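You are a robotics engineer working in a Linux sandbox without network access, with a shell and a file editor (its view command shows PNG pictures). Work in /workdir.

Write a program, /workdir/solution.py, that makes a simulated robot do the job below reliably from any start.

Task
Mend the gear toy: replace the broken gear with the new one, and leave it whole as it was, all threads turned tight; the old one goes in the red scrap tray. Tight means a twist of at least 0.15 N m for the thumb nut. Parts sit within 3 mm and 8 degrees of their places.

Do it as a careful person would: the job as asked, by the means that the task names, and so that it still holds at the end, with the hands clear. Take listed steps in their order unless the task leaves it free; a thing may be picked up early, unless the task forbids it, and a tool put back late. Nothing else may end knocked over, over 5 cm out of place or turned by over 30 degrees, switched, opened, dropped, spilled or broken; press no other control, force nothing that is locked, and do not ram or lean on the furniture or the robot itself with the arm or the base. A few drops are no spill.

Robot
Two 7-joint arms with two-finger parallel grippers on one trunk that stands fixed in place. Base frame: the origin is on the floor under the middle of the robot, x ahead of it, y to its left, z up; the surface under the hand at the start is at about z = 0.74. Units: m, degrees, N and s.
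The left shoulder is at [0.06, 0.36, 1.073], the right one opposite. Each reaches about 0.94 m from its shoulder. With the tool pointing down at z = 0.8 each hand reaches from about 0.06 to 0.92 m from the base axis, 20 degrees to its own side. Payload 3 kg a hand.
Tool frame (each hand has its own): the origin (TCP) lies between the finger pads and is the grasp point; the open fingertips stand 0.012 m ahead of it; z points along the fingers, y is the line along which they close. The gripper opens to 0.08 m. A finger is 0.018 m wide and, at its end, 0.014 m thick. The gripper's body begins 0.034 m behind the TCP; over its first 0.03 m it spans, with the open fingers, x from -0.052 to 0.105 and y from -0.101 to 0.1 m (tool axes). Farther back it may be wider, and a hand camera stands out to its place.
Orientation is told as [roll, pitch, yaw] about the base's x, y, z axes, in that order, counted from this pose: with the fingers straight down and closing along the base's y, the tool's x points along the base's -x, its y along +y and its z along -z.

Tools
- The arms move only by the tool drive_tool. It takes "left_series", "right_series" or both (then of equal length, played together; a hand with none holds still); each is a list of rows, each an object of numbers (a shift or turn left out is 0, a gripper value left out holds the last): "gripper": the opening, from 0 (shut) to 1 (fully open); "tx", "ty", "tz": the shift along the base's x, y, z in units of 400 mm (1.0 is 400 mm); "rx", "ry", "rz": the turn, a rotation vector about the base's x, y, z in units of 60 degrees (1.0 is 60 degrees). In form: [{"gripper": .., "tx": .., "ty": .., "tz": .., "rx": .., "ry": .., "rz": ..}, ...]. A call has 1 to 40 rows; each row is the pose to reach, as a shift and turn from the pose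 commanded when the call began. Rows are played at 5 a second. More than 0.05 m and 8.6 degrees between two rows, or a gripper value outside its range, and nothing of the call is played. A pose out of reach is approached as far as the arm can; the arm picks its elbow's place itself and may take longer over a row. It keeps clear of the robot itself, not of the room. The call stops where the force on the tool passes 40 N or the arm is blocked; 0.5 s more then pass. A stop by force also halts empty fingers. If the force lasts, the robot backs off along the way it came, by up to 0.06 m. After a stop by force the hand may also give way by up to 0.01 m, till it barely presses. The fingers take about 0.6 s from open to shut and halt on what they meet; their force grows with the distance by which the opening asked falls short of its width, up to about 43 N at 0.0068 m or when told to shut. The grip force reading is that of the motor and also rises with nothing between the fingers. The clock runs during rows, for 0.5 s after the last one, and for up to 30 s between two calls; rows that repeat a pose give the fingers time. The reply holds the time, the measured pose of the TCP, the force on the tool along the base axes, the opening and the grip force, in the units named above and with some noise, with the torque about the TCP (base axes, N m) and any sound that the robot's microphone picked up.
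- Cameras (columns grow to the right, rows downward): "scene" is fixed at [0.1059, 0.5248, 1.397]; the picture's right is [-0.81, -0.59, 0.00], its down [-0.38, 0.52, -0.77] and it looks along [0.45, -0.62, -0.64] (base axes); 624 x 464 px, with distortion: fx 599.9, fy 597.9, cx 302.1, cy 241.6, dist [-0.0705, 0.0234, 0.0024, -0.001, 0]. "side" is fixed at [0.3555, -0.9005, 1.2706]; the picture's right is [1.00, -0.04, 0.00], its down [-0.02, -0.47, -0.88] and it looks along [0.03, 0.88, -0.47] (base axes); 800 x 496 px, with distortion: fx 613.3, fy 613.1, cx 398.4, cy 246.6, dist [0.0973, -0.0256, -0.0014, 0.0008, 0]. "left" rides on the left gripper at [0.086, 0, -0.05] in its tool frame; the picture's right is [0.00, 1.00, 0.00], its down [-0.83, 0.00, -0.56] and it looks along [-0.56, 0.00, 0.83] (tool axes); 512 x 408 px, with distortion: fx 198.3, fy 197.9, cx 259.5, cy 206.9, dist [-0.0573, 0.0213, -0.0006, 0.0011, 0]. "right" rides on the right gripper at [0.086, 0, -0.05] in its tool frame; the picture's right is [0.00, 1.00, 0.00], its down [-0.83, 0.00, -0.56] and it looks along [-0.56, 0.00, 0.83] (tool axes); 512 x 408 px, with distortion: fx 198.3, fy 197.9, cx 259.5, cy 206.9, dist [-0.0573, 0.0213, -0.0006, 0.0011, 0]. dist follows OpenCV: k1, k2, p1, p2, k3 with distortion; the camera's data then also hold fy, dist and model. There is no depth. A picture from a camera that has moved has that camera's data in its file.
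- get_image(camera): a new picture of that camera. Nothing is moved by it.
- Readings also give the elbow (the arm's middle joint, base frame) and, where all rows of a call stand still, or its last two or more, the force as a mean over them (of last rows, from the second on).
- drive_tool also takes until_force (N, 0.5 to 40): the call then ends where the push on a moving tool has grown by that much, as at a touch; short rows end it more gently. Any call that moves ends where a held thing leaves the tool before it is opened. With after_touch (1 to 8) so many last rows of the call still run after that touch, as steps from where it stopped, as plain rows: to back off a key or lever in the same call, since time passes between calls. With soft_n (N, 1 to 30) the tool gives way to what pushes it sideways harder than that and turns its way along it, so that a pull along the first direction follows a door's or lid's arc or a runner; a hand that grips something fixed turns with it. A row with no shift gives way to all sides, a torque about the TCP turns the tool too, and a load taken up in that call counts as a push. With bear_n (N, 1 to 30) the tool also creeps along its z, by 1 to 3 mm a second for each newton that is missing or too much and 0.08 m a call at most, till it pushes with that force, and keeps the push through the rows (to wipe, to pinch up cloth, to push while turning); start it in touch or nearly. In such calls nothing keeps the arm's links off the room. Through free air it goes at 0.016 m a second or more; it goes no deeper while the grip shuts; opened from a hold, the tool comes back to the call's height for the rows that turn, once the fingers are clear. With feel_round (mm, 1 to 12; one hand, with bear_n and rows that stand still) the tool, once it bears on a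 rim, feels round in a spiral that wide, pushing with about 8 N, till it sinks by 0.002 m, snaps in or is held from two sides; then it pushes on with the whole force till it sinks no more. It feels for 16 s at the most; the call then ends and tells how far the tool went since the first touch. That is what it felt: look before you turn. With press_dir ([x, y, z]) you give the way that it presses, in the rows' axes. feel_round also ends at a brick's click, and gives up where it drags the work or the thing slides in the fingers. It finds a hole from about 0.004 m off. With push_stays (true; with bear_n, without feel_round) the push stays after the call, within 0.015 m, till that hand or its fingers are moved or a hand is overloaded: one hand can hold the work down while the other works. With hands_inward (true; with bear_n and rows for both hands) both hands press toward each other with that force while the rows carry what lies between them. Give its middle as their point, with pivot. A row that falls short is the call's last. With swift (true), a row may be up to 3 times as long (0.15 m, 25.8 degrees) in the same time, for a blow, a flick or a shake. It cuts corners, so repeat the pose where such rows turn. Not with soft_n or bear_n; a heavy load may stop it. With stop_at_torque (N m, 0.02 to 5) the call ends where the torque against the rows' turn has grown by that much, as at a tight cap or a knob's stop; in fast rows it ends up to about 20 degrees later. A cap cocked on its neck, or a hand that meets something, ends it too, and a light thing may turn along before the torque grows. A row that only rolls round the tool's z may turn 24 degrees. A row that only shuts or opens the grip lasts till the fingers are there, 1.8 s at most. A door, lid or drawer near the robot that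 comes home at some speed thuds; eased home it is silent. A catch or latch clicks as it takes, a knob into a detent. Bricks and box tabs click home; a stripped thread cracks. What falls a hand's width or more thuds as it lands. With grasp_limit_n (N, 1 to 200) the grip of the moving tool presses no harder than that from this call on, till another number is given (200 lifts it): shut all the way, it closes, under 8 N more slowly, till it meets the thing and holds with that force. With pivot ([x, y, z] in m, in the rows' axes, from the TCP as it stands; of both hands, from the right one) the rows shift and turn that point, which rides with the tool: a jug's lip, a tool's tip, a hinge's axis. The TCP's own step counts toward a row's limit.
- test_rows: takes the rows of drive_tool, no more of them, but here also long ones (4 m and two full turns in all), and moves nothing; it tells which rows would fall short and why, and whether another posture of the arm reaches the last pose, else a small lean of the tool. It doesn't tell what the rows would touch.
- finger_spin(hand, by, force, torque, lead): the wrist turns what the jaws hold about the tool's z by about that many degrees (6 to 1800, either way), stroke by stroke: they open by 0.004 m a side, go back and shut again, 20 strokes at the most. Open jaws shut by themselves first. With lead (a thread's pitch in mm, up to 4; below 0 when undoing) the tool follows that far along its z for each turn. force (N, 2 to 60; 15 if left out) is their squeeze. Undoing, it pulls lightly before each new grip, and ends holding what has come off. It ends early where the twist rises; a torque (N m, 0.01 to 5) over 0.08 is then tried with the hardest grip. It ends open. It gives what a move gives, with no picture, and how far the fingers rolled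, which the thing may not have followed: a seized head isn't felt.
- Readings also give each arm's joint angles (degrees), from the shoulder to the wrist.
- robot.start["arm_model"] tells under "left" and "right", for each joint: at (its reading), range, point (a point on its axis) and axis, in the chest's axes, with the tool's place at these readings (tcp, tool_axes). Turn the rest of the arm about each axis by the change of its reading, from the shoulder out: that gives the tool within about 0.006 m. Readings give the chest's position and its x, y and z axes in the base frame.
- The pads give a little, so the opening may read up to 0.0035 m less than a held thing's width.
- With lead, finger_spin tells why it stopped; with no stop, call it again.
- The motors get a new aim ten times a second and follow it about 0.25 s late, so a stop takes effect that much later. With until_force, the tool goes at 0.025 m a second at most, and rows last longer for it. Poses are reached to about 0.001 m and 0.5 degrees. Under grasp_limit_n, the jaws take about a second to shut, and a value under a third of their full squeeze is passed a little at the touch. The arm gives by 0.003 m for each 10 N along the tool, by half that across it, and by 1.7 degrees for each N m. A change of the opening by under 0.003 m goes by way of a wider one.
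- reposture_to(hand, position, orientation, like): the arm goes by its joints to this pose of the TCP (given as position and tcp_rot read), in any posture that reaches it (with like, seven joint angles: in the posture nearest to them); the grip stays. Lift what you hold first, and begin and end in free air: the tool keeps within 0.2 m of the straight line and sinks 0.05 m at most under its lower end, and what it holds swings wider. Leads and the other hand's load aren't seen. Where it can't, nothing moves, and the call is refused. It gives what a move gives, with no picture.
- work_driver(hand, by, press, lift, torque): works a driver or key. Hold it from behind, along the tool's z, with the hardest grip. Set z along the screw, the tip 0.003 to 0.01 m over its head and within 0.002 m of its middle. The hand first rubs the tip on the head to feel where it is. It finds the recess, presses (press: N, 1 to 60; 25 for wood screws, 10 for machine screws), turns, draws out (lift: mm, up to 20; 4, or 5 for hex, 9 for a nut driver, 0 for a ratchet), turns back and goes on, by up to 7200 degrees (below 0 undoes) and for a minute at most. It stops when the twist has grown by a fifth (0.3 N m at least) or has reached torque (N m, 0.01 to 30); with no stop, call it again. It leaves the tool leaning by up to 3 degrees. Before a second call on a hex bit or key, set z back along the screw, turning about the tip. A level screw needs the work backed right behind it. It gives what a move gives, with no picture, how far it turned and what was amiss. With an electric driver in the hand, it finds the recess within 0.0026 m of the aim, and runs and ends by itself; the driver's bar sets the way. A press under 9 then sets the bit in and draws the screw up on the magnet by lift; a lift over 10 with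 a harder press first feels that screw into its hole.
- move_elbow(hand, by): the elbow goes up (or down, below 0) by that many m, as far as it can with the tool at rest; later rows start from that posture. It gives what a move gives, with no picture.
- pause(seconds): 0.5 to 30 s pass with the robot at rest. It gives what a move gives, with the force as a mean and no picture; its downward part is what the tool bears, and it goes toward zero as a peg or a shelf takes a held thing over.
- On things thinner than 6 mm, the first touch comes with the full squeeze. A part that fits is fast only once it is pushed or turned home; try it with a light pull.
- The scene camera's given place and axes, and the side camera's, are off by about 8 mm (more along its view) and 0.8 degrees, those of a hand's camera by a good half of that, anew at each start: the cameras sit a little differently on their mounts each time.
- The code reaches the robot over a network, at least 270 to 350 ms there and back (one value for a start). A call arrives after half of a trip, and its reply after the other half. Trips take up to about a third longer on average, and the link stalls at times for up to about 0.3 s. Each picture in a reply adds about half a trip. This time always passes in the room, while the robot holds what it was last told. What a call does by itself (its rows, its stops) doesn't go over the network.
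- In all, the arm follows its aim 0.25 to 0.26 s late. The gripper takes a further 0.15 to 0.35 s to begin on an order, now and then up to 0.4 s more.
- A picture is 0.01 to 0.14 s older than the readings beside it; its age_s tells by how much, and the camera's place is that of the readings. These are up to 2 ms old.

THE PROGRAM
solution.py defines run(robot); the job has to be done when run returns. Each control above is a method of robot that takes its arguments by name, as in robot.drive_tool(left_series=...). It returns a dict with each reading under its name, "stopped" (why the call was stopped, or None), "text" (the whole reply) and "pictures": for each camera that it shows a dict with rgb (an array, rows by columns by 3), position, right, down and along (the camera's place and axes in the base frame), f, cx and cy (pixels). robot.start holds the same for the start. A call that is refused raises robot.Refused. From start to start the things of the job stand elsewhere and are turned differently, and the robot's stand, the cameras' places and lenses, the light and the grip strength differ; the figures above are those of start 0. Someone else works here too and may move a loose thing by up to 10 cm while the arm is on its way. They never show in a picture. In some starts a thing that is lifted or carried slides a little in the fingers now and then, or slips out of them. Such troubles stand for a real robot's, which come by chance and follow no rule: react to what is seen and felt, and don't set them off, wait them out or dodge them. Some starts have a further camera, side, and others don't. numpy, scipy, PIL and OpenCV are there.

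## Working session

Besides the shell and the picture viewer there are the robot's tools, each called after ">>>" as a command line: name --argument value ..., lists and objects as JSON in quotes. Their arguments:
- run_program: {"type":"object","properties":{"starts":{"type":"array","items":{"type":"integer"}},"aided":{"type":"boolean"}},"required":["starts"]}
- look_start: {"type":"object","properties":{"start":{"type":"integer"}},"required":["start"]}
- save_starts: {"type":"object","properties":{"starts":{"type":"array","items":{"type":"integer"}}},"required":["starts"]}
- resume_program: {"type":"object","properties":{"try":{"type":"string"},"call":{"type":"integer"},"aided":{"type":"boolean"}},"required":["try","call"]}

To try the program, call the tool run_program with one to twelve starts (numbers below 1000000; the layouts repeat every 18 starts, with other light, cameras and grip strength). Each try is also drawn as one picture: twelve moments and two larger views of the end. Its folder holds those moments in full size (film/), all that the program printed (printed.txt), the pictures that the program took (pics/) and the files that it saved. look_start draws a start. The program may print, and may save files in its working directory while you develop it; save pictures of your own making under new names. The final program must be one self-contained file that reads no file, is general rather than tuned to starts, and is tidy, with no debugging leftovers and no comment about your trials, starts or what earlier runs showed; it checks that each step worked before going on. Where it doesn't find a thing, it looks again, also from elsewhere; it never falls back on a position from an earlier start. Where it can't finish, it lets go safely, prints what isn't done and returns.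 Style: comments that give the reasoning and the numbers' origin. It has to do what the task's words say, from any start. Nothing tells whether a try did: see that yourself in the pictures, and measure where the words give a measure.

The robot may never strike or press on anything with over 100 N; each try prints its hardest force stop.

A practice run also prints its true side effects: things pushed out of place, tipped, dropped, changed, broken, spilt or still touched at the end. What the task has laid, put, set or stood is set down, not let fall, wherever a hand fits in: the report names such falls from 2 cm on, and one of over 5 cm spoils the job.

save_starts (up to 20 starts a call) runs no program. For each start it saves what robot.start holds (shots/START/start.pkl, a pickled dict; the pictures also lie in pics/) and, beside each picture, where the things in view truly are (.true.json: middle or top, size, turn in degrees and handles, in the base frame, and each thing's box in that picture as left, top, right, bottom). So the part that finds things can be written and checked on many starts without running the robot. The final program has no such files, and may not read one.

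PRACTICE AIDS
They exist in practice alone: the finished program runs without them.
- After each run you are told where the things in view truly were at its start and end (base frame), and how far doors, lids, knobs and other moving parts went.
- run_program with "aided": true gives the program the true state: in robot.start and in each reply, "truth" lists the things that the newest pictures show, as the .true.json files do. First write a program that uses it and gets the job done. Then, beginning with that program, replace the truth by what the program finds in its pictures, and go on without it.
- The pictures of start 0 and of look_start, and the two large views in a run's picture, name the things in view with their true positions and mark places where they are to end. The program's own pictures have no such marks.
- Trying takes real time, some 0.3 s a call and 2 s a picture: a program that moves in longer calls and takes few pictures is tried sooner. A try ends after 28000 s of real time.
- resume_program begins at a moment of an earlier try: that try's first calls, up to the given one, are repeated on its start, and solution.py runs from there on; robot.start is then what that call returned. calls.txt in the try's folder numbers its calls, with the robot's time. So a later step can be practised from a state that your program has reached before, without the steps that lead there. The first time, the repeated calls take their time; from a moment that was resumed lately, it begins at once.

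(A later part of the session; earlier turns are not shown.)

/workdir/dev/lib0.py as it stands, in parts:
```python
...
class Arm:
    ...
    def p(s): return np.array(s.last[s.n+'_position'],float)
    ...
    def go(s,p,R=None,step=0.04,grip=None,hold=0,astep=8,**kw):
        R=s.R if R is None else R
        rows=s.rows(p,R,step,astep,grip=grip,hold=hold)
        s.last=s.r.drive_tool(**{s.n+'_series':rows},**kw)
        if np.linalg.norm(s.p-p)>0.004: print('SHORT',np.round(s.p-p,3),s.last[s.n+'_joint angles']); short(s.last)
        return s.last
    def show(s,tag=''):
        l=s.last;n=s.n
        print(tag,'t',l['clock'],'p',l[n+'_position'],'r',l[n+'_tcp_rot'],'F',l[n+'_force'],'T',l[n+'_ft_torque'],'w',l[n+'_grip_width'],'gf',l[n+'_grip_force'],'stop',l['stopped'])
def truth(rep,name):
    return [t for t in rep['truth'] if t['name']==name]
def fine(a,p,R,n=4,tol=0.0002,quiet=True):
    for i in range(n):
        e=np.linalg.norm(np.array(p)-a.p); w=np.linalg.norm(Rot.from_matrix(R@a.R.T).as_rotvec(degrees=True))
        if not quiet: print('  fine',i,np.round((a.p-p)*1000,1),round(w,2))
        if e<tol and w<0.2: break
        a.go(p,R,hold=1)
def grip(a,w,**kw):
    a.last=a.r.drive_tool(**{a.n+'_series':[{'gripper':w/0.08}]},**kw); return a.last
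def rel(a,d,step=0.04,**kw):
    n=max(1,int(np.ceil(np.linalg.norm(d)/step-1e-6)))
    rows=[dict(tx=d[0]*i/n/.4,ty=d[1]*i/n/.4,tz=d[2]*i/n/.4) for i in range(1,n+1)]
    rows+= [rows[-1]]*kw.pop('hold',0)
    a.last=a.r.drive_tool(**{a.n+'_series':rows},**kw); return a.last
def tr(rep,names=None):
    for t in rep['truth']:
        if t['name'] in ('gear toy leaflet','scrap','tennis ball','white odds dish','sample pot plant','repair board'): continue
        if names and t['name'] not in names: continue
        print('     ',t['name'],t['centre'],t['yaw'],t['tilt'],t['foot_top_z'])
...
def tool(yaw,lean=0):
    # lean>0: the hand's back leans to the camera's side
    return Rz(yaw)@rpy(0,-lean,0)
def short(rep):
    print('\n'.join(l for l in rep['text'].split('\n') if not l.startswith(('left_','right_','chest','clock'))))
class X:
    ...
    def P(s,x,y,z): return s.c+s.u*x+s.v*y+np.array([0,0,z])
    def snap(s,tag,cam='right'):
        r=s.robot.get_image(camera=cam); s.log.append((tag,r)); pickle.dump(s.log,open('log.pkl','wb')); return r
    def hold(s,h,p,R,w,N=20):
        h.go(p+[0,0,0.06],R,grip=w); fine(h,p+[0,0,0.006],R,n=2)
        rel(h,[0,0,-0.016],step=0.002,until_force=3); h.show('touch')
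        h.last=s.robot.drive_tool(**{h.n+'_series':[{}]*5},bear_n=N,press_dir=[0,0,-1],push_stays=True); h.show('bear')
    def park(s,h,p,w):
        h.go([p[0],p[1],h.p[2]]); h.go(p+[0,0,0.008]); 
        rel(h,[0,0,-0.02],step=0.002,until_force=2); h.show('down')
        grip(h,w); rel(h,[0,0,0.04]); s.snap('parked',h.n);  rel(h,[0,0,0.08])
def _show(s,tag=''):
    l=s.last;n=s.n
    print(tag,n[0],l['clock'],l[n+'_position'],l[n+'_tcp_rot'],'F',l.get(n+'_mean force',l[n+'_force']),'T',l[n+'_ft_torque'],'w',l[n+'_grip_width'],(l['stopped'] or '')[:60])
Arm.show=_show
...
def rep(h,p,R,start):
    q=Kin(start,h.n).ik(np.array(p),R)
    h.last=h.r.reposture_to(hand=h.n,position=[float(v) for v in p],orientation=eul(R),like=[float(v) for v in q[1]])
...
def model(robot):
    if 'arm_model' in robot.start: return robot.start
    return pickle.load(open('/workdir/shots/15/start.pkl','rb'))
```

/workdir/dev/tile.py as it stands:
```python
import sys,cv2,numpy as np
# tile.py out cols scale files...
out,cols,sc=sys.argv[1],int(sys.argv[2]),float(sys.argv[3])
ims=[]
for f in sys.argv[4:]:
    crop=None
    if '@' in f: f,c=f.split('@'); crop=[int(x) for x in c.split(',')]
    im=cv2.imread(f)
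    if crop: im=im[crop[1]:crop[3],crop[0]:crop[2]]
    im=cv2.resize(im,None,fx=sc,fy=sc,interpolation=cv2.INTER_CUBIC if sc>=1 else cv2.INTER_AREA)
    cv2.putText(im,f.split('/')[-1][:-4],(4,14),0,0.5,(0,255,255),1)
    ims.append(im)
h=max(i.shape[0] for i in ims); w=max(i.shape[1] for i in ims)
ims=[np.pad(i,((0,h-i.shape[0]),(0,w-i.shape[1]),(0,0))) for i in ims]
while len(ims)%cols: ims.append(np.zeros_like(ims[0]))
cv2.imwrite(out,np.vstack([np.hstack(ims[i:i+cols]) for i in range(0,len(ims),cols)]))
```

```bash
cd /workdir; cat dev/lib0.py > solution.py; cat >> solution.py <<'E'
import re
def run(robot):
    t=truth(robot.start,'gear toy base')[0]
    x=X(robot,t['centre'][:2],t['yaw']); a,b,P,yaw=x.a,x.b,x.P,x.yaw; S=model(robot)
    for H,W,sg,dy in ((b,a,1,0),(a,b,-1,15)):
        yH=yaw+(0 if sg>0 else 180); yW=yaw+(180 if sg>0 else 0)+dy
        for lh in (25,38):
            rep(W,P(sg*0.2,0,0.92),tool(yW),S)
            rep(H,P(-sg*0.042,0,0.91),tool(yH,lh),S)
            o=[]
            for lw in (0,12,22):
                R=tool(yW,lw)
                rep(W,P(sg*0.16,0,0.92),R,S)
                rows=W.rows(P(-sg*0.04,0,0.92),R,step=0.00501)
                tx=robot.test_rows(**{W.n+'_series':rows})['text']
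                m=re.search(r'row (\d+)',tx)
                o.append((lw,round(0.202-0.005*int(m.group(1)),3) if m else None,'arm' if 'other arm' in tx else tx[:90]))
            print(H.n,'holds',lh,o)
        rep(H,P(-sg*0.2,0,0.92),tool(yH),S)
E
```

```text
(no output)
```

>>> run_program --starts '[15,10,17,11]' --aided true

```text
start 15: the program ran to its end; ended at 44 s after 34 calls; force stops 0; side effects: none; picture: runs/010_start15/film.png
truly, at the start (base frame, m): gear toy base middle [0.38, -0.089, 0.777], turned -90.0 degrees; crank gear middle [0.38, -0.047, 0.788], turned -75.0 degrees; flower gear middle [0.381, -0.131, 0.788], turned -75.0 degrees; new gear middle [0.494, -0.236, 0.759], turned 116.0 degrees; gear cover middle [0.38, -0.089, 0.795], turned -90.0 degrees; thumb nut middle [0.38, -0.005, 0.801], turned -90.0 degrees; thumb nut middle [0.381, -0.173, 0.801], turned -90.0 degrees; crank middle [0.383, -0.058, 0.819], turned -75.0 degrees; flower wheel middle [0.381, -0.133, 0.816], turned -75.0 degrees; broken gear middle [0.383, -0.089, 0.778], turned -90.0 degrees; scrap top [0.474, 0.161, 0.753], turned -90.0 degrees; red scrap tray middle [0.474, 0.161, 0.761], turned -90.0 degrees; gear toy leaflet middle [0.743, 0.01, 0.873], turned -87.0 degrees; repair board middle [0.396, -0.11, 0.744], turned -90.0 degrees; sample pot plant middle [0.874, -0.44, 0.851], turned -90.0 degrees; tennis ball middle [0.634, 0.42, 0.777], turned 101.0 degrees
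truly, at the end (base frame, m): gear toy base middle [0.38, -0.089, 0.777], turned -90.0 degrees; crank gear middle [0.38, -0.047, 0.788], turned -75.0 degrees; flower gear middle [0.381, -0.131, 0.788], turned -75.0 degrees; new gear middle [0.494, -0.236, 0.759], turned 116.0 degrees; gear cover middle [0.38, -0.089, 0.795], turned -90.0 degrees; thumb nut middle [0.38, -0.005, 0.801], turned -90.0 degrees; thumb nut middle [0.381, -0.173, 0.801], turned -90.0 degrees; crank middle [0.383, -0.058, 0.819], turned -75.0 degrees; flower wheel middle [0.381, -0.133, 0.816], turned -75.0 degrees; broken gear middle [0.383, -0.089, 0.778], turned -90.0 degrees; scrap top [0.474, 0.161, 0.753], turned -90.0 degrees; red scrap tray middle [0.474, 0.161, 0.761], turned -90.0 degrees; repair board middle [0.396, -0.11, 0.744], turned -90.0 degrees; gear toy leaflet middle [0.743, 0.01, 0.873], turned -87.0 degrees
left holds 25 [(0, 0.012, 'arm'), (12, None, 'every row is in reach'), (22, None, 'every row is in reach')]
left holds 38 [(0, 0.047, 'arm'), (12, 0.002, 'arm'), (22, None, 'every row is in reach')]
right holds 25 [(0, 0.072, 'arm'), (12, 0.037, 'arm'), (22, 0.007, 'arm')]
right holds 38 [(0, 0.057, 'arm'), (12, 0.017, 'arm'), (22, None, 'every row is in reach')]

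start 10: the program crashed; ended at 10 s after 5 calls; force stops 0; side effects: none; picture: runs/010_start10/film.png
truly, at the start (base frame, m): gear toy base middle [0.428, -0.065, 0.777], turned -142.0 degrees; crank gear middle [0.461, -0.04, 0.788], turned -127.0 degrees; flower gear middle [0.395, -0.091, 0.788], turned -127.0 degrees; new gear middle [0.496, -0.321, 0.759], turned -10.0 degrees; gear cover middle [0.428, -0.065, 0.795], turned -142.0 degrees; thumb nut middle [0.494, -0.014, 0.801], turned -142.0 degrees; thumb nut middle [0.361, -0.117, 0.801], turned -142.0 degrees; crank middle [0.455, -0.048, 0.819], turned -127.0 degrees; flower wheel middle [0.393, -0.093, 0.816], turned -127.0 degrees; broken gear middle [0.43, -0.068, 0.778], turned -142.0 degrees; scrap top [0.539, 0.229, 0.753], turned -90.0 degrees; gear toy leaflet middle [0.735, 0.039, 0.873], turned -91.0 degrees; red scrap tray middle [0.539, 0.229, 0.761], turned -90.0 degrees; repair board middle [0.457, -0.04, 0.744], turned -90.0 degrees; tennis ball middle [0.628, 0.483, 0.777], turned 79.0 degrees; white odds dish middle [0.628, 0.483, 0.751], turned -100.0 degrees
truly, at the end (base frame, m): gear toy base middle [0.428, -0.065, 0.777], turned -142.0 degrees; crank gear middle [0.461, -0.04, 0.788], turned -127.0 degrees; flower gear middle [0.395, -0.091, 0.788], turned -127.0 degrees; new gear middle [0.496, -0.321, 0.759], turned -10.0 degrees; gear cover middle [0.428, -0.065, 0.795], turned -142.0 degrees; thumb nut middle [0.494, -0.014, 0.801], turned -142.0 degrees; thumb nut middle [0.361, -0.117, 0.801], turned -142.0 degrees; crank middle [0.455, -0.048, 0.819], turned -127.0 degrees; flower wheel middle [0.393, -0.093, 0.816], turned -127.0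 degrees; broken gear middle [0.43, -0.068, 0.778], turned -142.0 degrees; scrap top [0.539, 0.229, 0.753], turned -90.0 degrees; repair board middle [0.457, -0.04, 0.744], turned -90.0 degrees; gear toy leaflet middle [0.735, 0.039, 0.873], turned -91.0 degrees; red scrap tray middle [0.539, 0.229, 0.761], turned -90.0 degrees
Traceback (most recent call last):
  File "solution.py", line 123, in run
    rep(W,P(sg*0.16,0,0.92),R,S)
    ~~~^^^^^^^^^^^^^^^^^^^^^^^^^
  File "solution.py", line 106, in rep
    h.last=h.r.reposture_to(hand=h.n,position=[float(v) for v in p],orientation=eul(R),like=[float(v) for v in q[1]])
           ~~~~~~~~~~~~~~~~^^^^^^^^^^^^^^^^^^^^^^^^^^^^^^^^^^^^^^^^^^^^^^^^^^^^^^^^^^^^^^^^^^^^^^^^^^^^^^^^^^^^^^^^^^
Refused: it found no way there; nothing moved

start 17: the program ran to its end; ended at 40 s after 34 calls; force stops 0; side effects: none; picture: runs/010_start17/film.png
truly, at the start (base frame, m): gear toy base middle [0.434, -0.109, 0.777], turned -47.0 degrees; crank gear middle [0.406, -0.078, 0.788], turned -32.0 degrees; flower gear middle [0.463, -0.14, 0.788], turned -32.0 degrees; new gear middle [0.479, -0.273, 0.759], turned 138.0 degrees; gear cover middle [0.434, -0.109, 0.795], turned -47.0 degrees; thumb nut middle [0.377, -0.048, 0.801], turned -47.0 degrees; thumb nut middle [0.491, -0.171, 0.801], turned -47.0 degrees; crank middle [0.415, -0.084, 0.819], turned -32.0 degrees; flower wheel middle [0.465, -0.141, 0.816], turned -32.0 degrees; broken gear middle [0.437, -0.107, 0.778], turned -47.0 degrees; scrap top [0.544, 0.205, 0.753], turned -89.0 degrees; repair board middle [0.467, -0.066, 0.744], turned -89.0 degrees; red scrap tray middle [0.544, 0.205, 0.761], turned -89.0 degrees; gear toy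 leaflet middle [0.782, 0.046, 0.873], turned -92.0 degrees
truly, at the end (base frame, m): gear toy base middle [0.434, -0.109, 0.777], turned -47.0 degrees; crank gear middle [0.406, -0.078, 0.788], turned -32.0 degrees; flower gear middle [0.463, -0.14, 0.788], turned -32.0 degrees; new gear middle [0.479, -0.273, 0.759], turned 138.0 degrees; gear cover middle [0.434, -0.109, 0.795], turned -47.0 degrees; thumb nut middle [0.377, -0.048, 0.801], turned -47.0 degrees; thumb nut middle [0.491, -0.171, 0.801], turned -47.0 degrees; crank middle [0.415, -0.084, 0.819], turned -32.0 degrees; flower wheel middle [0.465, -0.141, 0.816], turned -32.0 degrees; broken gear middle [0.437, -0.107, 0.778], turned -47.0 degrees; scrap top [0.544, 0.205, 0.753], turned -89.0 degrees; repair board middle [0.467, -0.066, 0.744], turned -89.0 degrees; red scrap tray middle [0.544, 0.205, 0.761], turned -89.0 degrees; gear toy leaflet middle [0.782, 0.046, 0.873], turned -92.0 degrees; sample pot plant middle [0.924, -0.39, 0.851], turned -90.0 degrees
left holds 25 [(0, 0.012, 'arm'), (12, None, 'every row is in reach'), (22, None, 'every row is in reach')]
left holds 38 [(0, None, 'every row is in reach'), (12, None, 'every row is in reach'), (22, None, 'every row is in reach')]
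right holds 25 [(0, 0.112, 'arm'), (12, 0.072, 'arm'), (22, 0.037, 'arm')]
right holds 38 [(0, 0.062, 'arm'), (12, 0.017, 'arm'), (22, None, 'every row is in reach')]

start 11: the program crashed; ended at 18 s after 14 calls; force stops 0; side effects: none; picture: runs/010_start11/film.png
truly, at the start (base frame, m): gear toy base middle [0.369, -0.26, 0.777], turned -83.0 degrees; crank gear middle [0.364, -0.218, 0.788], turned -68.0 degrees; flower gear middle [0.374, -0.302, 0.788], turned -68.0 degrees; new gear middle [0.409, -0.061, 0.759], turned 70.0 degrees; gear cover middle [0.369, -0.26, 0.795], turned -83.0 degrees; thumb nut middle [0.359, -0.177, 0.801], turned -83.0 degrees; thumb nut middle [0.379, -0.343, 0.801], turned -83.0 degrees; crank middle [0.368, -0.228, 0.819], turned -68.0 degrees; flower wheel middle [0.375, -0.303, 0.816], turned -68.0 degrees; broken gear middle [0.372, -0.26, 0.778], turned -83.0 degrees; scrap top [0.523, -0.075, 0.753], turned -113.0 degrees; gear toy leaflet middle [0.749, -0.126, 0.873], turned -90.0 degrees; red scrap tray middle [0.523, -0.075, 0.761], turned -113.0 degrees; repair board middle [0.415, -0.135, 0.744], turned -92.0 degrees
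truly, at the end (base frame, m): gear toy base middle [0.369, -0.26, 0.777], turned -83.0 degrees; crank gear middle [0.364, -0.218, 0.788], turned -68.0 degrees; flower gear middle [0.374, -0.302, 0.788], turned -68.0 degrees; new gear middle [0.409, -0.061, 0.759], turned 70.0 degrees; gear cover middle [0.369, -0.26, 0.795], turned -83.0 degrees; thumb nut middle [0.359, -0.177, 0.801], turned -83.0 degrees; thumb nut middle [0.379, -0.343, 0.801], turned -83.0 degrees; crank middle [0.368, -0.228, 0.819], turned -68.0 degrees; flower wheel middle [0.375, -0.303, 0.816], turned -68.0 degrees; broken gear middle [0.372, -0.26, 0.778], turned -83.0 degrees; scrap top [0.523, -0.075, 0.753], turned -113.0 degrees; repair board middle [0.415, -0.135, 0.744], turned -92.0 degrees; red scrap tray middle [0.523, -0.075, 0.761], turned -113.0 degrees; gear toy leaflet middle [0.749, -0.126, 0.873], turned -90.0 degrees
left holds 25 [(0, 0.012, 'arm'), (12, None, 'every row is in reach'), (22, None, 'every row is in reach')]
Traceback (most recent call last):
  File "solution.py", line 125, in run
    tx=robot.test_rows(**{W.n+'_series':rows})['text']
       ~~~~~~~~~~~~~~~^^^^^^^^^^^^^^^^^^^^^^^^
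Refused: the rows must be a list of 1 to 40 entries
```

```bash
cd /workdir; sed -i "s/print('SHORT',np.round(s.p-p,3),s.last\[s.n+'_joint angles'\]); short(s.last)/print('SHORT',np.round(s.p-p,3),s.last[s.n+'_joint angles']); short(s.last); raise SystemExit/" dev/lib0.py
cat dev/lib0.py > solution.py; cat >> solution.py <<'E'
def pull(x,h,name):
    o=[]
    for i in range(9):
        rel(h,[0,0,0.0006],hold=2); o.append((float(h.p[2]),h.last[h.n+'_mean force'][2]))
    print(o); tr(x.snap('p',h.n),[name])
def run(robot):
    x=X(robot,(0.3804,-0.0892),-89.7); a,b,P,yaw=x.a,x.b,x.P,x.yaw; S=model(robot)
    rep(b,P(-0.042,0,0.9),tool(yaw,32),S)
    x.hold(b,P(-0.042,0,0.838),tool(yaw,32),0)
    R=tool(yaw+180,18)
    rep(a,P(0.1,0,0.9),R,S); a.go(P(0.042,0,0.86),R,step=0.02,grip=0.04); fine(a,P(0.042,0,0.8385),R,n=2)
    grip(a,0); a.show('grip'); tr(x.snap('g'),['flower wheel','gear toy base']); pull(x,a,'flower wheel')
    rel(a,[0,0,0.04],step=0.005)
    rel(b,[0,0,0.08]); b.go(P(-0.2,0,0.95),tool(yaw))
    x.park(a,P(0.2,0.03,0.79),0.04)
    rep(a,P(0.042,0,0.88),tool(yaw+180,32),S)
    x.hold(a,P(0.042,0,0.809),tool(yaw+180,32),0.018)
    R=tool(yaw+15,18)
    rep(b,P(-0.1,0,0.9),R,S)
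    b.go(P(-0.042,0,0.87),R,grip=0.04);  fine(b,P(-0.042,0,0.816),R,n=3); b.show('at'); x.snap('crank','left')
    grip(b,0); b.show('grip'); pull(x,b,'crank')
    rel(b,[0,0,0.04]); x.snap('up','left')
    rel(a,[0,0,0.08]); a.go(P(0.25,0,0.95),tool(yaw+90))
    x.park(b,P(-0.17,-0.04,0.768),0.04)
    R=tool(yaw+90)
    b.go(P(-0.084,0,0.86),R);  fine(b,P(-0.084,0,0.809),R,n=3); b.show('at'); tr(x.snap('nut','left'),['crank','flower wheel','gear toy base'])
E
```

```text
(no output)
```

>>> run_program --starts '[15]' --aided true

```text
start 15: the program ran to its end; ended at 113 s after 71 calls; force stops 0; side effects: none; picture: runs/011_start15/film.png
truly, at the start (base frame, m): gear toy base middle [0.38, -0.089, 0.777], turned -90.0 degrees; crank gear middle [0.38, -0.047, 0.788], turned -75.0 degrees; flower gear middle [0.381, -0.131, 0.788], turned -75.0 degrees; new gear middle [0.494, -0.236, 0.759], turned 116.0 degrees; gear cover middle [0.38, -0.089, 0.795], turned -90.0 degrees; thumb nut middle [0.38, -0.005, 0.801], turned -90.0 degrees; thumb nut middle [0.381, -0.173, 0.801], turned -90.0 degrees; crank middle [0.383, -0.058, 0.819], turned -75.0 degrees; flower wheel middle [0.381, -0.133, 0.816], turned -75.0 degrees; broken gear middle [0.383, -0.089, 0.778], turned -90.0 degrees; scrap top [0.474, 0.161, 0.753], turned -90.0 degrees; red scrap tray middle [0.474, 0.161, 0.761], turned -90.0 degrees; gear toy leaflet middle [0.743, 0.01, 0.873], turned -87.0 degrees; repair board middle [0.396, -0.11, 0.744], turned -90.0 degrees; sample pot plant middle [0.874, -0.44, 0.851], turned -90.0 degrees; tennis ball middle [0.634, 0.42, 0.777], turned 101.0 degrees
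truly, at the end (base frame, m): gear toy base middle [0.382, -0.09, 0.777], turned -90.0 degrees; crank gear middle [0.382, -0.048, 0.788], turned -72.0 degrees; flower gear middle [0.382, -0.132, 0.788], turned -75.0 degrees; new gear middle [0.494, -0.236, 0.759], turned 116.0 degrees; gear cover middle [0.382, -0.09, 0.795], turned -90.0 degrees; thumb nut middle [0.381, -0.006, 0.801], turned -89.0 degrees; thumb nut middle [0.382, -0.174, 0.801], turned -89.0 degrees; crank middle [0.343, 0.07, 0.771], turned -74.0 degrees; flower wheel middle [0.412, -0.293, 0.768], turned -75.0 degrees; broken gear middle [0.385, -0.09, 0.778], turned -90.0 degrees; scrap top [0.475, 0.161, 0.753], turned -90.0 degrees; repair board middle [0.396, -0.11, 0.744], turned -90.0 degrees; red scrap tray middle [0.475, 0.161, 0.761], turned -90.0 degrees; gear toy leaflet middle [0.743, 0.01, 0.873], turned -87.0 degrees
touch l 10.3 [0.3794, -0.0483, 0.8382] [0.2, -32.0, -89.9] F [0.3, 0.5, 0.9] T [-0.01, 0.04, -0.01] w 0.0 stopped in row 5 (left hand): the force on the tool changed 
bear l 12.1 [0.3792, -0.0482, 0.838] [0.4, -32.2, -89.9] F [-2.18, 1.99, 17.77] T [0.03, 0.06, -0.03] w 0.0 
grip r 22.6 [0.3801, -0.1317, 0.8393] [0.1, -17.8, 90.3] F [-0.24, -0.18, 0.24] T [-0.05, 0.01, 0.01] w 0.0195 
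      gear toy base [0.381, -0.09, 0.777] -90.0 0 [0.749, 0.805]
      flower wheel [0.381, -0.134, 0.816] -75.0 1 [0.796, 0.836]
[(0.8393, 0.0), (0.8408, -0.54), (0.8409, -0.13), (0.8418, -0.18), (0.8418, 0.02), (0.8418, 0.12), (0.8432, 0.0), (0.8432, -0.17), (0.8441, -0.46)]
      flower wheel [0.381, -0.135, 0.821] -75.0 1 [0.801, 0.841]
down r 49.7 [0.4109, -0.291, 0.7912] [0.2, -18.1, 90.2] F [-0.8, 0.5, -0.9] T [-0.03, -0.01, 0.0] w 0.0195 stopped in row 6 (right hand): the force on the tool changed
touch r 63.3 [0.3808, -0.1319, 0.8091] [0.2, -32.3, 90.1] F [0.1, 0.2, 1.4] T [-0.03, -0.02, 0.0] w 0.0178 stopped in row 5 (right hand): the force on the tool changed
bear r 65.4 [0.381, -0.1315, 0.809] [0.1, -32.1, 90.2] F [-4.07, -0.84, 17.89] T [0.0, -0.03, 0.0] w 0.0176 
at l 74.0 [0.3798, -0.0477, 0.8153] [0.2, -18.2, -74.4] F [-0.1, -0.1, 0.5] T [0.0, -0.01, -0.01] w 0.0398 
grip l 75.9 [0.3798, -0.0475, 0.8155] [0.3, -18.2, -74.4] F [0.14, -0.03, 0.16] T [-0.02, -0.03, -0.01] w 0.0213 
[(0.8167, 0.04), (0.8167, -0.14), (0.817, -2.35), (0.817, -3.1), (0.8193, -0.31), (0.8192, -0.02), (0.8201, 0.05), (0.8201, -0.35), (0.8215, -0.12)]
      crank [0.382, -0.058, 0.825] -74.0 1 [0.802, 0.847]
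down l 100.9 [0.339, 0.0799, 0.7677] [0.2, -18.2, -74.4] F [-0.2, 1.1, 1.9] T [0.02, 0.05, -0.01] w 0.0211 stopped in row 7 (left hand): the force on the tool changed 
at l 112.0 [0.3799, -0.0055, 0.8095] [0.3, 0.1, 0.1] F [0.0, -0.3, 0.1] T [0.02, 0.03, 0.03] w 0.0405 
      gear toy base [0.382, -0.09, 0.777] -90.0 0 [0.749, 0.805]
      crank [0.343, 0.07, 0.771] -74.0 0 [0.749, 0.793]
      flower wheel [0.412, -0.293, 0.768] -75.0 0 [0.749, 0.787]
```

```bash
cd /workdir; R=$(ls -d runs/* | tail -1); echo $R; tail -1 $R/calls.txt; python3 dev/tile.py dev/a.png 3 1.0 $(ls $R/pics/*left.png | grep -v /000_)
```

```text
runs/011_start15
71 112.3 s get_image
```

View /workdir/dev/a.png

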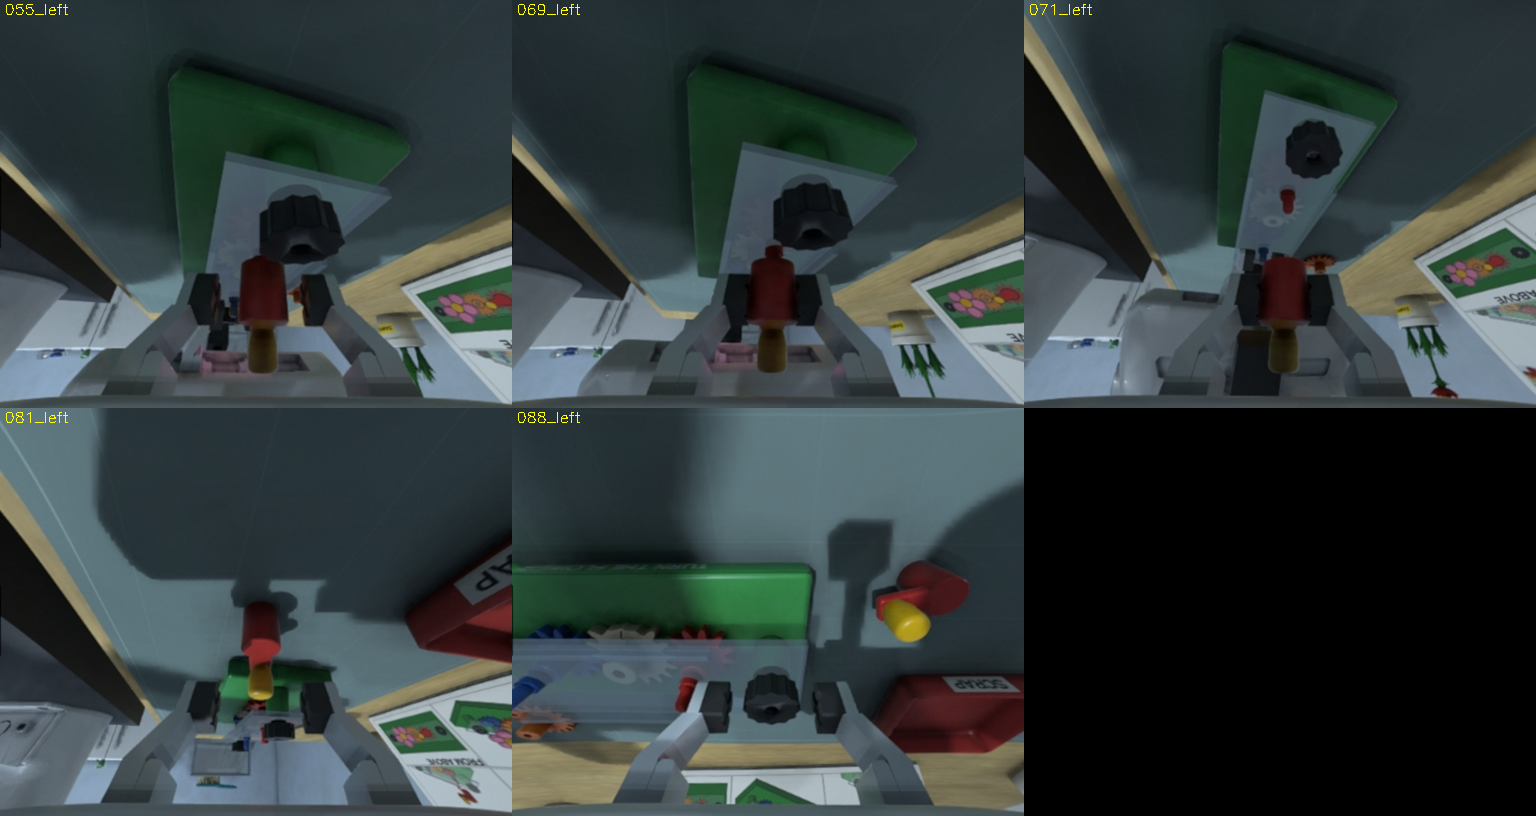

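```bash
cd /workdir; cat dev/lib0.py > solution.py; cat >> solution.py <<'E'
def run(robot):
    x=X(robot,(0.3817,-0.0900),-89.6); a,b,P,yaw=x.a,x.b,x.P,x.yaw; S=model(robot)
    R=tool(yaw+90)
    fine(b,P(-0.084,0,0.809),R,n=2)
    grip(b,0); b.show('grip')
    for i in range(6):
        b.last=robot.drive_tool(left_series=[dict(rz=3/60)]*3); print(b.last['left_tcp_rot'][2],b.last['left_ft_torque'][2],end=' | ')
    print();tr(x.snap('n','left'),['thumb nut','gear toy base'])
    for i in range(5):
        b.last=robot.finger_spin(hand='left',by=-720,lead=-1.0,force=15); b.show('spin'); short(b.last)
        tr(x.snap('n','left'),['thumb nut','gear toy base'])
        if 'off' in b.last['text']: break
E
```

```text
(no output)
```

>>> resume_program --try "runs/011_start15" --call 71 --aided true

```text
start 15: the program ran to its end; ended at 200 s after 20 calls; force stops 0; side effects: none; picture: runs/012_start15/film.png
truly, at the start (base frame, m): gear toy base middle [0.38, -0.089, 0.777], turned -90.0 degrees; crank gear middle [0.38, -0.047, 0.788], turned -75.0 degrees; flower gear middle [0.381, -0.131, 0.788], turned -75.0 degrees; new gear middle [0.494, -0.236, 0.759], turned 116.0 degrees; gear cover middle [0.38, -0.089, 0.795], turned -90.0 degrees; thumb nut middle [0.38, -0.005, 0.801], turned -90.0 degrees; thumb nut middle [0.381, -0.173, 0.801], turned -90.0 degrees; crank middle [0.383, -0.058, 0.819], turned -75.0 degrees; flower wheel middle [0.381, -0.133, 0.816], turned -75.0 degrees; broken gear middle [0.383, -0.089, 0.778], turned -90.0 degrees; scrap top [0.474, 0.161, 0.753], turned -90.0 degrees; red scrap tray middle [0.474, 0.161, 0.761], turned -90.0 degrees; gear toy leaflet middle [0.743, 0.01, 0.873], turned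 -87.0 degrees; repair board middle [0.396, -0.11, 0.744], turned -90.0 degrees; sample pot plant middle [0.874, -0.44, 0.851], turned -90.0 degrees; tennis ball middle [0.634, 0.42, 0.777], turned 101.0 degrees
truly, at the end (base frame, m): gear toy base middle [0.347, -0.099, 0.777], turned -79.0 degrees; crank gear middle [0.339, -0.058, 0.788], turned -62.0 degrees; flower gear middle [0.355, -0.14, 0.788], turned -64.0 degrees; new gear middle [0.494, -0.236, 0.759], turned 116.0 degrees; gear cover middle [0.347, -0.099, 0.795], turned -79.0 degrees; thumb nut middle [0.331, -0.016, 0.803], turned -171.0 degrees; thumb nut middle [0.363, -0.181, 0.801], turned -79.0 degrees; crank middle [0.343, 0.07, 0.771], turned -74.0 degrees; flower wheel middle [0.412, -0.293, 0.768], turned -75.0 degrees; broken gear middle [0.35, -0.098, 0.778], turned -79.0 degrees; repair board middle [0.396, -0.11, 0.744], turned -90.0 degrees; red scrap tray middle [0.475, 0.161, 0.761], turned -90.0 degrees; gear toy leaflet middle [0.743, 0.01, 0.873], turned -87.0 degrees
grip l 116.4 [0.3812, -0.0058, 0.8094] [0.0, -0.3, 0.1] F [-0.22, -0.28, 0.13] T [-0.03, 0.04, 0.03] w 0.0252 
3.2 -0.02 | 6.3 -0.01 | 9.2 -0.03 | 12.4 -0.02 | 15.1 0.01 | 18.1 -0.03 | 
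      gear toy base [0.381, -0.09, 0.777] -89.0 0 [0.749, 0.805]
      thumb nut [0.381, -0.006, 0.801] -72.0 0 [0.794, 0.808]
      thumb nut [0.382, -0.174, 0.801] -89.0 0 [0.794, 0.808]
spin l 187.8 [0.3802, -0.0061, 0.8088] [1.1, -0.3, -91.3] F [0.19, 0.29, 0.03] T [0.01, -0.02, -0.01] w 0.0 the grip shut on nothing
fingers rolled: -610.0
strokes: 4
stopped: the grip shut on nothing
      gear toy base [0.347, -0.099, 0.777] -79.0 0 [0.749, 0.805]
      thumb nut [0.331, -0.016, 0.803] -171.0 0 [0.796, 0.81]
      thumb nut [0.363, -0.181, 0.801] -79.0 0 [0.794, 0.808]
spin l 190.8 [0.3802, -0.0061, 0.8088] [1.1, -0.3, -91.3] F [0.21, -0.03, -0.12] T [-0.01, -0.02, -0.01] w 0.0 the jaws are shut, and hold nothing
fingers rolled: 0.0
strokes: 0
stopped: the jaws are shut, and hold nothing
      gear toy base [0.347, -0.099, 0.777] -79.0 0 [0.749, 0.805]
      thumb nut [0.331, -0.016, 0.803] -171.0 0 [0.796, 0.81]
      thumb nut [0.363, -0.181, 0.801] -79.0 0 [0.794, 0.808]
spin l 193.6 [0.3802, -0.0061, 0.8088] [1.1, -0.3, -91.3] F [0.18, 0.02, -0.08] T [0.0, 0.03, 0.01] w 0.0 the jaws are shut, and hold nothing
fingers rolled: 0.0
strokes: 0
stopped: the jaws are shut, and hold nothing
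      gear toy base [0.347, -0.099, 0.777] -79.0 0 [0.749, 0.805]
      thumb nut [0.331, -0.016, 0.803] -171.0 0 [0.796, 0.81]
      thumb nut [0.363, -0.181, 0.801] -79.0 0 [0.794, 0.808]
spin l 196.3 [0.3802, -0.0061, 0.8088] [1.1, -0.3, -91.3] F [0.01, -0.02, 0.0] T [-0.01, -0.01, 0.02] w 0.0 the jaws are shut, and hold nothing
fingers rolled: 0.0
strokes: 0
stopped: the jaws are shut, and hold nothing
      gear toy base [0.347, -0.099, 0.777] -79.0 0 [0.749, 0.805]
      thumb nut [0.331, -0.016, 0.803] -171.0 0 [0.796, 0.81]
      thumb nut [0.363, -0.181, 0.801] -79.0 0 [0.794, 0.808]
spin l 199.2 [0.3802, -0.0061, 0.8088] [1.1, -0.3, -91.3] F [0.16, 0.14, 0.06] T [0.01, 0.02, -0.02] w 0.0 the jaws are shut, and hold nothing
fingers rolled: 0.0
strokes: 0
stopped: the jaws are shut, and hold nothing
      gear toy base [0.347, -0.099, 0.777] -79.0 0 [0.749, 0.805]
      thumb nut [0.331, -0.016, 0.803] -171.0 0 [0.796, 0.81]
      thumb nut [0.363, -0.181, 0.801] -79.0 0 [0.794, 0.808]
```

```bash
cd /workdir; R=runs/012_start15; ls $R/film; cat $R/calls.txt | tail -22 | head -14;  python3 dev/tile.py dev/a.png 4 1.2 $(for f in $R/film/*.png; do echo $f@100,150,420,420; done)
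```

```text
00_0s.png
01_12s.png
02_25s.png
03_36s.png
04_50s.png
05_63s.png
06_76s.png
07_87s.png
08_101s.png
09_115s.png
10_188s.png
11_200s.png
70 112.0 s drive_tool
71 112.3 s get_image
72 113.7 s drive_tool
73 114.9 s drive_tool
74 116.4 s drive_tool
75 117.8 s drive_tool
76 119.2 s drive_tool
77 120.6 s drive_tool
78 122.1 s drive_tool
79 123.5 s drive_tool
80 125.0 s drive_tool
81 125.2 s get_image
82 187.8 s finger_spin
83 188.3 s get_image
```

View /workdir/dev/a.png

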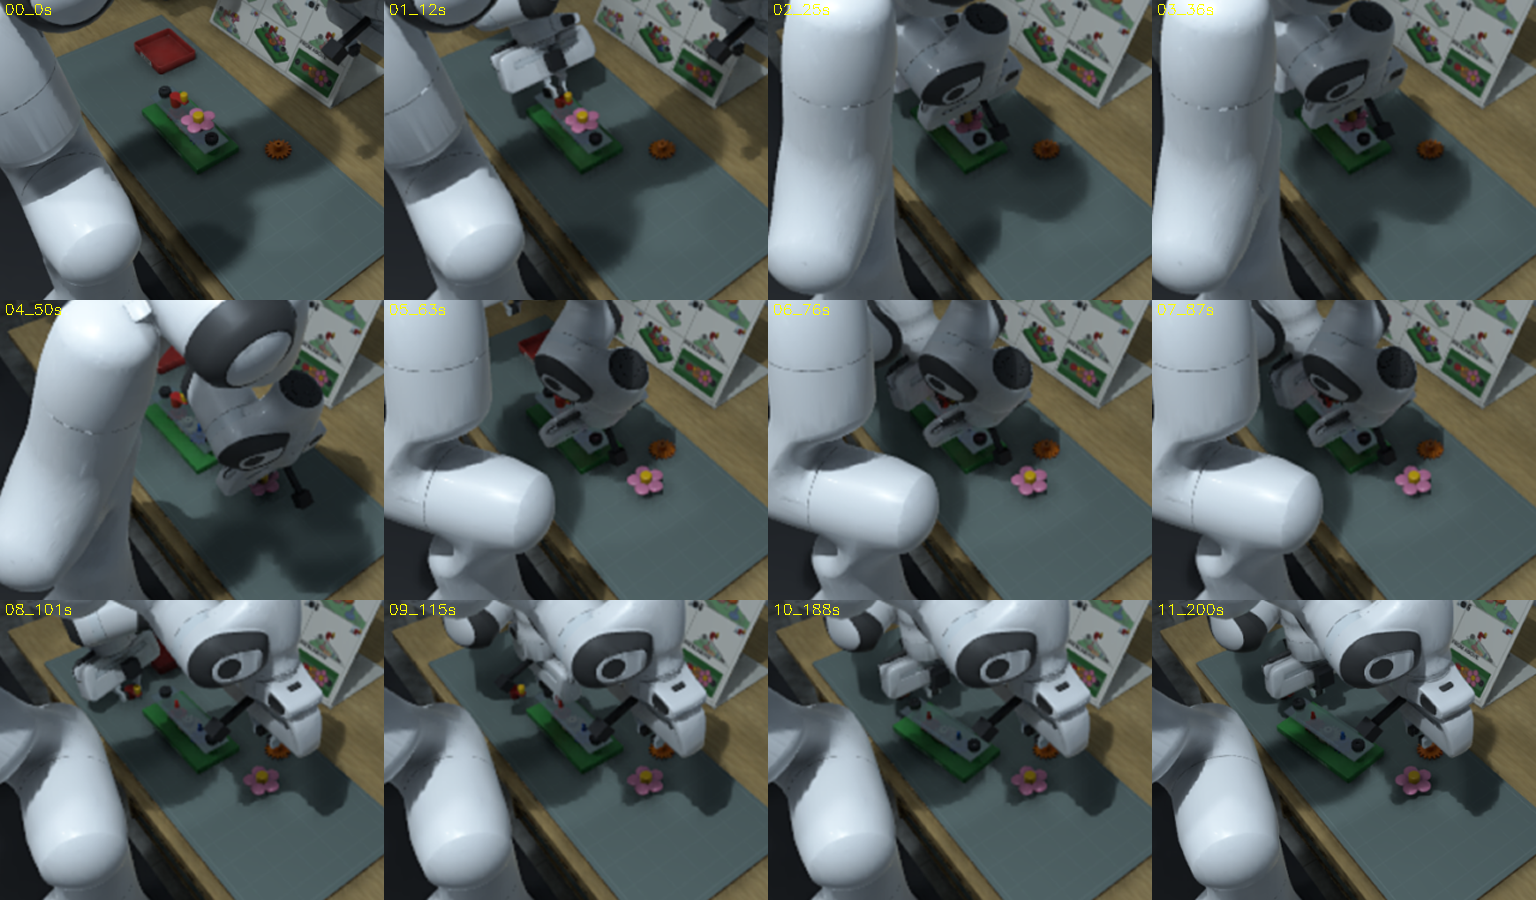

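```bash
cd /workdir; cat >> dev/lib0.py <<'E'
def turn(h,deg,dz=0,**kw):
    n=int(np.ceil(abs(deg)/22))
    h.last=h.r.drive_tool(**{h.n+'_series':[dict(rz=deg*i/n/60,tz=dz*i/n/.4) for i in range(1,n+1)]},**kw)
E
cat dev/lib0.py > solution.py; cat >> solution.py <<'E'
def run(robot):
    x=X(robot,(0.3817,-0.0900),-89.6); a,b,P,yaw=x.a,x.b,x.P,x.yaw; S=model(robot)
    R=tool(yaw+90)
    fine(b,P(-0.084,0,0.809),R,n=2); grip(b,0.034)
    turn(b,-90)
    for i in range(24):
        grip(b,0,grasp_limit_n=15); 
        turn(b,180,0.0005); l=b.last
        s='%.0f %s F%s T%s w%s q3,7 %s'%(l['clock'],l['left_position'],l['left_force'],l['left_ft_torque'][2],l['left_grip_width'],l['left_joint angles'][2::4])
        if i%2==0 or i>15:
            t=truth(x.snap('n','left'),'thumb nut'); t=max(t,key=lambda t:t['centre'][1]); print(i,s,t['centre'],t['yaw'],t['tilt'])
        if b.last['stopped']: break
        grip(b,0.034); turn(b,-180)
E
```

```text
(no output)
```

>>> resume_program --try "runs/011_start15" --call 71 --aided true

```text
start 15: the program ran to its end; ended at 343 s after 116 calls; force stops 0; side effects: none; picture: runs/013_start15/film.png
truly, at the start (base frame, m): gear toy base middle [0.38, -0.089, 0.777], turned -90.0 degrees; crank gear middle [0.38, -0.047, 0.788], turned -75.0 degrees; flower gear middle [0.381, -0.131, 0.788], turned -75.0 degrees; new gear middle [0.494, -0.236, 0.759], turned 116.0 degrees; gear cover middle [0.38, -0.089, 0.795], turned -90.0 degrees; thumb nut middle [0.38, -0.005, 0.801], turned -90.0 degrees; thumb nut middle [0.381, -0.173, 0.801], turned -90.0 degrees; crank middle [0.383, -0.058, 0.819], turned -75.0 degrees; flower wheel middle [0.381, -0.133, 0.816], turned -75.0 degrees; broken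 gear middle [0.383, -0.089, 0.778], turned -90.0 degrees; scrap top [0.474, 0.161, 0.753], turned -90.0 degrees; red scrap tray middle [0.474, 0.161, 0.761], turned -90.0 degrees; gear toy leaflet middle [0.743, 0.01, 0.873], turned -87.0 degrees; repair board middle [0.396, -0.11, 0.744], turned -90.0 degrees; sample pot plant middle [0.874, -0.44, 0.851], turned -90.0 degrees; tennis ball middle [0.634, 0.42, 0.777], turned 101.0 degrees
truly, at the end (base frame, m): gear toy base middle [0.347, -0.085, 0.777], turned -77.0 degrees; crank gear middle [0.337, -0.044, 0.788], turned -59.0 degrees; flower gear middle [0.357, -0.126, 0.788], turned -62.0 degrees; new gear middle [0.494, -0.236, 0.759], turned 116.0 degrees; gear cover middle [0.347, -0.085, 0.795], turned -76.0 degrees; thumb nut middle [0.328, -0.003, 0.805], turned 129.0 degrees; thumb nut middle [0.366, -0.167, 0.801], turned -76.0 degrees; crank middle [0.343, 0.07, 0.771], turned -74.0 degrees; flower wheel middle [0.412, -0.293, 0.768], turned -75.0 degrees; broken gear middle [0.35, -0.084, 0.778], turned -77.0 degrees; scrap top [0.475, 0.161, 0.753], turned -90.0 degrees; repair board middle [0.396, -0.11, 0.744], turned -90.0 degrees; red scrap tray middle [0.475, 0.161, 0.761], turned -90.0 degrees; gear toy leaflet middle [0.743, 0.01, 0.873], turned -87.0 degrees
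0 123 [0.381, -0.004, 0.8096] F[-1.2, 3.6, 0.6] T-0.04 w0.0255 q3,7 [-31.2, 118.6] [0.381, -0.004, 0.801] 90.0 0
2 140 [0.3812, -0.0047, 0.8103] F[-0.3, 2.4, -0.3] T0.03 w0.0257 q3,7 [-38.5, 113.9] [0.381, -0.006, 0.802] 91.0 0
4 158 [0.3809, -0.0045, 0.8113] F[-1.3, 4.8, 2.8] T0.0 w0.0255 q3,7 [-41.4, 112.5] [0.381, -0.006, 0.803] 91.0 0
6 175 [0.3809, -0.0043, 0.8127] F[-2.3, 3.9, 1.2] T0.01 w0.0253 q3,7 [-41.3, 112.7] [0.381, -0.005, 0.804] 91.0 0
8 194 [0.3815, -0.0064, 0.813] F[-0.2, -0.1, 0.2] T0.01 w0.0001 q3,7 [-41.2, 112.6] [0.328, -0.003, 0.805] 129.0 0
10 214 [0.3809, -0.0053, 0.8146] F[0.4, -0.6, 0.0] T0.0 w0.0 q3,7 [-42.3, 112.1] [0.328, -0.003, 0.805] 129.0 0
12 233 [0.3804, -0.0057, 0.815] F[-0.4, -0.2, -0.2] T-0.02 w0.0001 q3,7 [-42.7, 112.0] [0.328, -0.003, 0.805] 129.0 0
14 252 [0.381, -0.0058, 0.8164] F[0.0, -0.6, -0.1] T0.01 w0.0 q3,7 [-42.8, 112.5] [0.328, -0.003, 0.805] 129.0 0
16 270 [0.3814, -0.0057, 0.8173] F[0.5, 0.9, -0.5] T0.0 w0.0001 q3,7 [-42.4, 113.3] [0.328, -0.003, 0.805] 129.0 0
17 280 [0.3813, -0.0053, 0.8181] F[-0.2, 0.1, -0.2] T0.0 w0.0 q3,7 [-42.5, 112.9] [0.328, -0.003, 0.805] 129.0 0
18 290 [0.3808, -0.006, 0.8187] F[0.7, 0.3, 1.0] T-0.01 w0.0 q3,7 [-44.1, 112.1] [0.328, -0.003, 0.805] 129.0 0
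19 299 [0.3807, -0.0059, 0.8191] F[-0.7, 0.9, -0.4] T0.0 w0.0 q3,7 [-44.4, 112.1] [0.328, -0.003, 0.805] 129.0 0
20 309 [0.3812, -0.0055, 0.8198] F[0.7, 0.3, 0.0] T0.0 w0.0 q3,7 [-44.5, 112.0] [0.328, -0.003, 0.805] 129.0 0
21 319 [0.3813, -0.0054, 0.8196] F[-0.5, 0.3, -1.3] T-0.01 w0.0001 q3,7 [-44.4, 112.2] [0.328, -0.003, 0.805] 129.0 0
22 328 [0.3816, -0.0059, 0.8204] F[0.6, 0.1, 0.8] T0.01 w0.0 q3,7 [-43.4, 112.8] [0.328, -0.003, 0.805] 129.0 0
23 338 [0.3818, -0.0051, 0.8212] F[0.0, 0.9, 0.5] T-0.01 w0.0001 q3,7 [-44.2, 112.7] [0.328, -0.003, 0.805] 129.0 0
```

```bash
cd /workdir; cat dev/lib0.py > solution.py; cat >> solution.py <<'E'
def run(robot):
    x=X(robot,(0.3817,-0.0900),-89.6); a,b,P,yaw=x.a,x.b,x.P,x.yaw; S=model(robot)
    R=tool(yaw+90)
    fine(b,P(-0.084,0,0.809),R,n=2); grip(b,0.034)
    turn(b,-90)
    for i in range(16):
        turn(b,180); turn(b,-180)
        if i%2: t=truth(x.snap('n','left'),'gear toy base')[0]; print(b.last['clock'],t['centre'],t['yaw'],end=' | ')
    print()
    for i in range(24):
        grip(b,0,grasp_limit_n=15); w=b.last['left_grip_width']
        turn(b,180,0.0005); l=b.last
        s='%.0f %s F%s T%s w%s %s'%(l['clock'],l['left_position'],l['left_force'],l['left_ft_torque'][2],w,l['left_grip_width'])
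        t=truth(x.snap('n','left'),'thumb nut'); t=max(t,key=lambda t:t['centre'][1]); print(i,s,t['centre'],t['yaw'],t['tilt'])
        if b.last['stopped'] or l['left_grip_width']<0.01: short(l); break
        grip(b,0.034); turn(b,-180)
E
```

```text
(no output)
```

>>> resume_program --try "runs/011_start15" --call 71 --aided true

```text
start 15: the program ran to its end; ended at 269 s after 77 calls; force stops 0; side effects: sp cover is still touched; picture: runs/014_start15/film.png
truly, at the start (base frame, m): gear toy base middle [0.38, -0.089, 0.777], turned -90.0 degrees; crank gear middle [0.38, -0.047, 0.788], turned -75.0 degrees; flower gear middle [0.381, -0.131, 0.788], turned -75.0 degrees; new gear middle [0.494, -0.236, 0.759], turned 116.0 degrees; gear cover middle [0.38, -0.089, 0.795], turned -90.0 degrees; thumb nut middle [0.38, -0.005, 0.801], turned -90.0 degrees; thumb nut middle [0.381, -0.173, 0.801], turned -90.0 degrees; crank middle [0.383, -0.058, 0.819], turned -75.0 degrees; flower wheel middle [0.381, -0.133, 0.816], turned -75.0 degrees; broken gear middle [0.383, -0.089, 0.778], turned -90.0 degrees; scrap top [0.474, 0.161, 0.753], turned -90.0 degrees; red scrap tray middle [0.474, 0.161, 0.761], turned -90.0 degrees; gear toy leaflet middle [0.743, 0.01, 0.873], turned -87.0 degrees; repair board middle [0.396, -0.11, 0.744], turned -90.0 degrees; sample pot plant middle [0.874, -0.44, 0.851], turned -90.0 degrees; tennis ball middle [0.634, 0.42, 0.777], turned 101.0 degrees
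truly, at the end (base frame, m): gear toy base middle [0.365, -0.073, 0.777], turned -85.0 degrees; crank gear middle [0.362, -0.032, 0.788], turned -68.0 degrees; flower gear middle [0.368, -0.116, 0.788], turned -71.0 degrees; new gear middle [0.494, -0.236, 0.759], turned 116.0 degrees; gear cover middle [0.366, -0.073, 0.795], turned -86.0 degrees; thumb nut middle [0.358, 0.01, 0.804], turned -77.0 degrees; thumb nut middle [0.372, -0.157, 0.801], turned -86.0 degrees; crank middle [0.343, 0.07, 0.771], turned -74.0 degrees; flower wheel middle [0.412, -0.293, 0.768], turned -75.0 degrees; broken gear middle [0.368, -0.074, 0.778], turned -86.0 degrees; repair board middle [0.396, -0.11, 0.744], turned -90.0 degrees; red scrap tray middle [0.475, 0.161, 0.761], turned -90.0 degrees; gear toy leaflet middle [0.743, 0.01, 0.873], turned -87.0 degrees
128.8 [0.382, -0.09, 0.777] -90.0 | 140.1 [0.382, -0.09, 0.777] -90.0 | 151.1 [0.382, -0.09, 0.777] -90.0 | 162.5 [0.382, -0.09, 0.777] -90.0 | 173.6 [0.382, -0.09, 0.777] -90.0 | 185.3 [0.382, -0.09, 0.777] -90.0 | 196.5 [0.382, -0.09, 0.777] -90.0 | 207.7 [0.382, -0.09, 0.777] -90.0 | 
0 213 [0.3815, -0.0056, 0.8095] F[0.0, 0.4, -0.1] T-0.03 w0.0258 0.0258 [0.382, -0.005, 0.801] 90.0 0
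1 222 [0.3808, -0.0045, 0.8101] F[-1.5, 2.7, -0.1] T-0.03 w0.0255 0.0255 [0.381, -0.006, 0.802] -90.0 0
2 230 [0.3812, -0.0051, 0.8103] F[-0.9, 1.4, 0.8] T-0.04 w0.0256 0.0256 [0.381, -0.005, 0.802] 90.0 0
3 240 [0.3805, -0.0047, 0.8111] F[-1.6, 5.3, 4.5] T-0.05 w0.0254 0.0254 [0.38, -0.006, 0.803] -90.0 0
4 249 [0.3806, -0.005, 0.8117] F[-3.1, 2.7, 0.9] T-0.03 w0.0253 0.0253 [0.381, -0.006, 0.803] 91.0 0
5 258 [0.3811, -0.0048, 0.812] F[0.3, 3.4, 2.5] T-0.03 w0.0256 0.0256 [0.381, -0.005, 0.804] -90.0 0
6 268 [0.3803, -0.0057, 0.8116] F[-1.9, 0.8, -1.2] T-0.01 w0.0027 0.0 [0.358, 0.01, 0.804] -77.0 0
left joints allow a turn about the tool's z of: [260.0, -160.0]
stopped in row 4 (left hand): the held thing left the tool; the commanded pose is now the measured one
```

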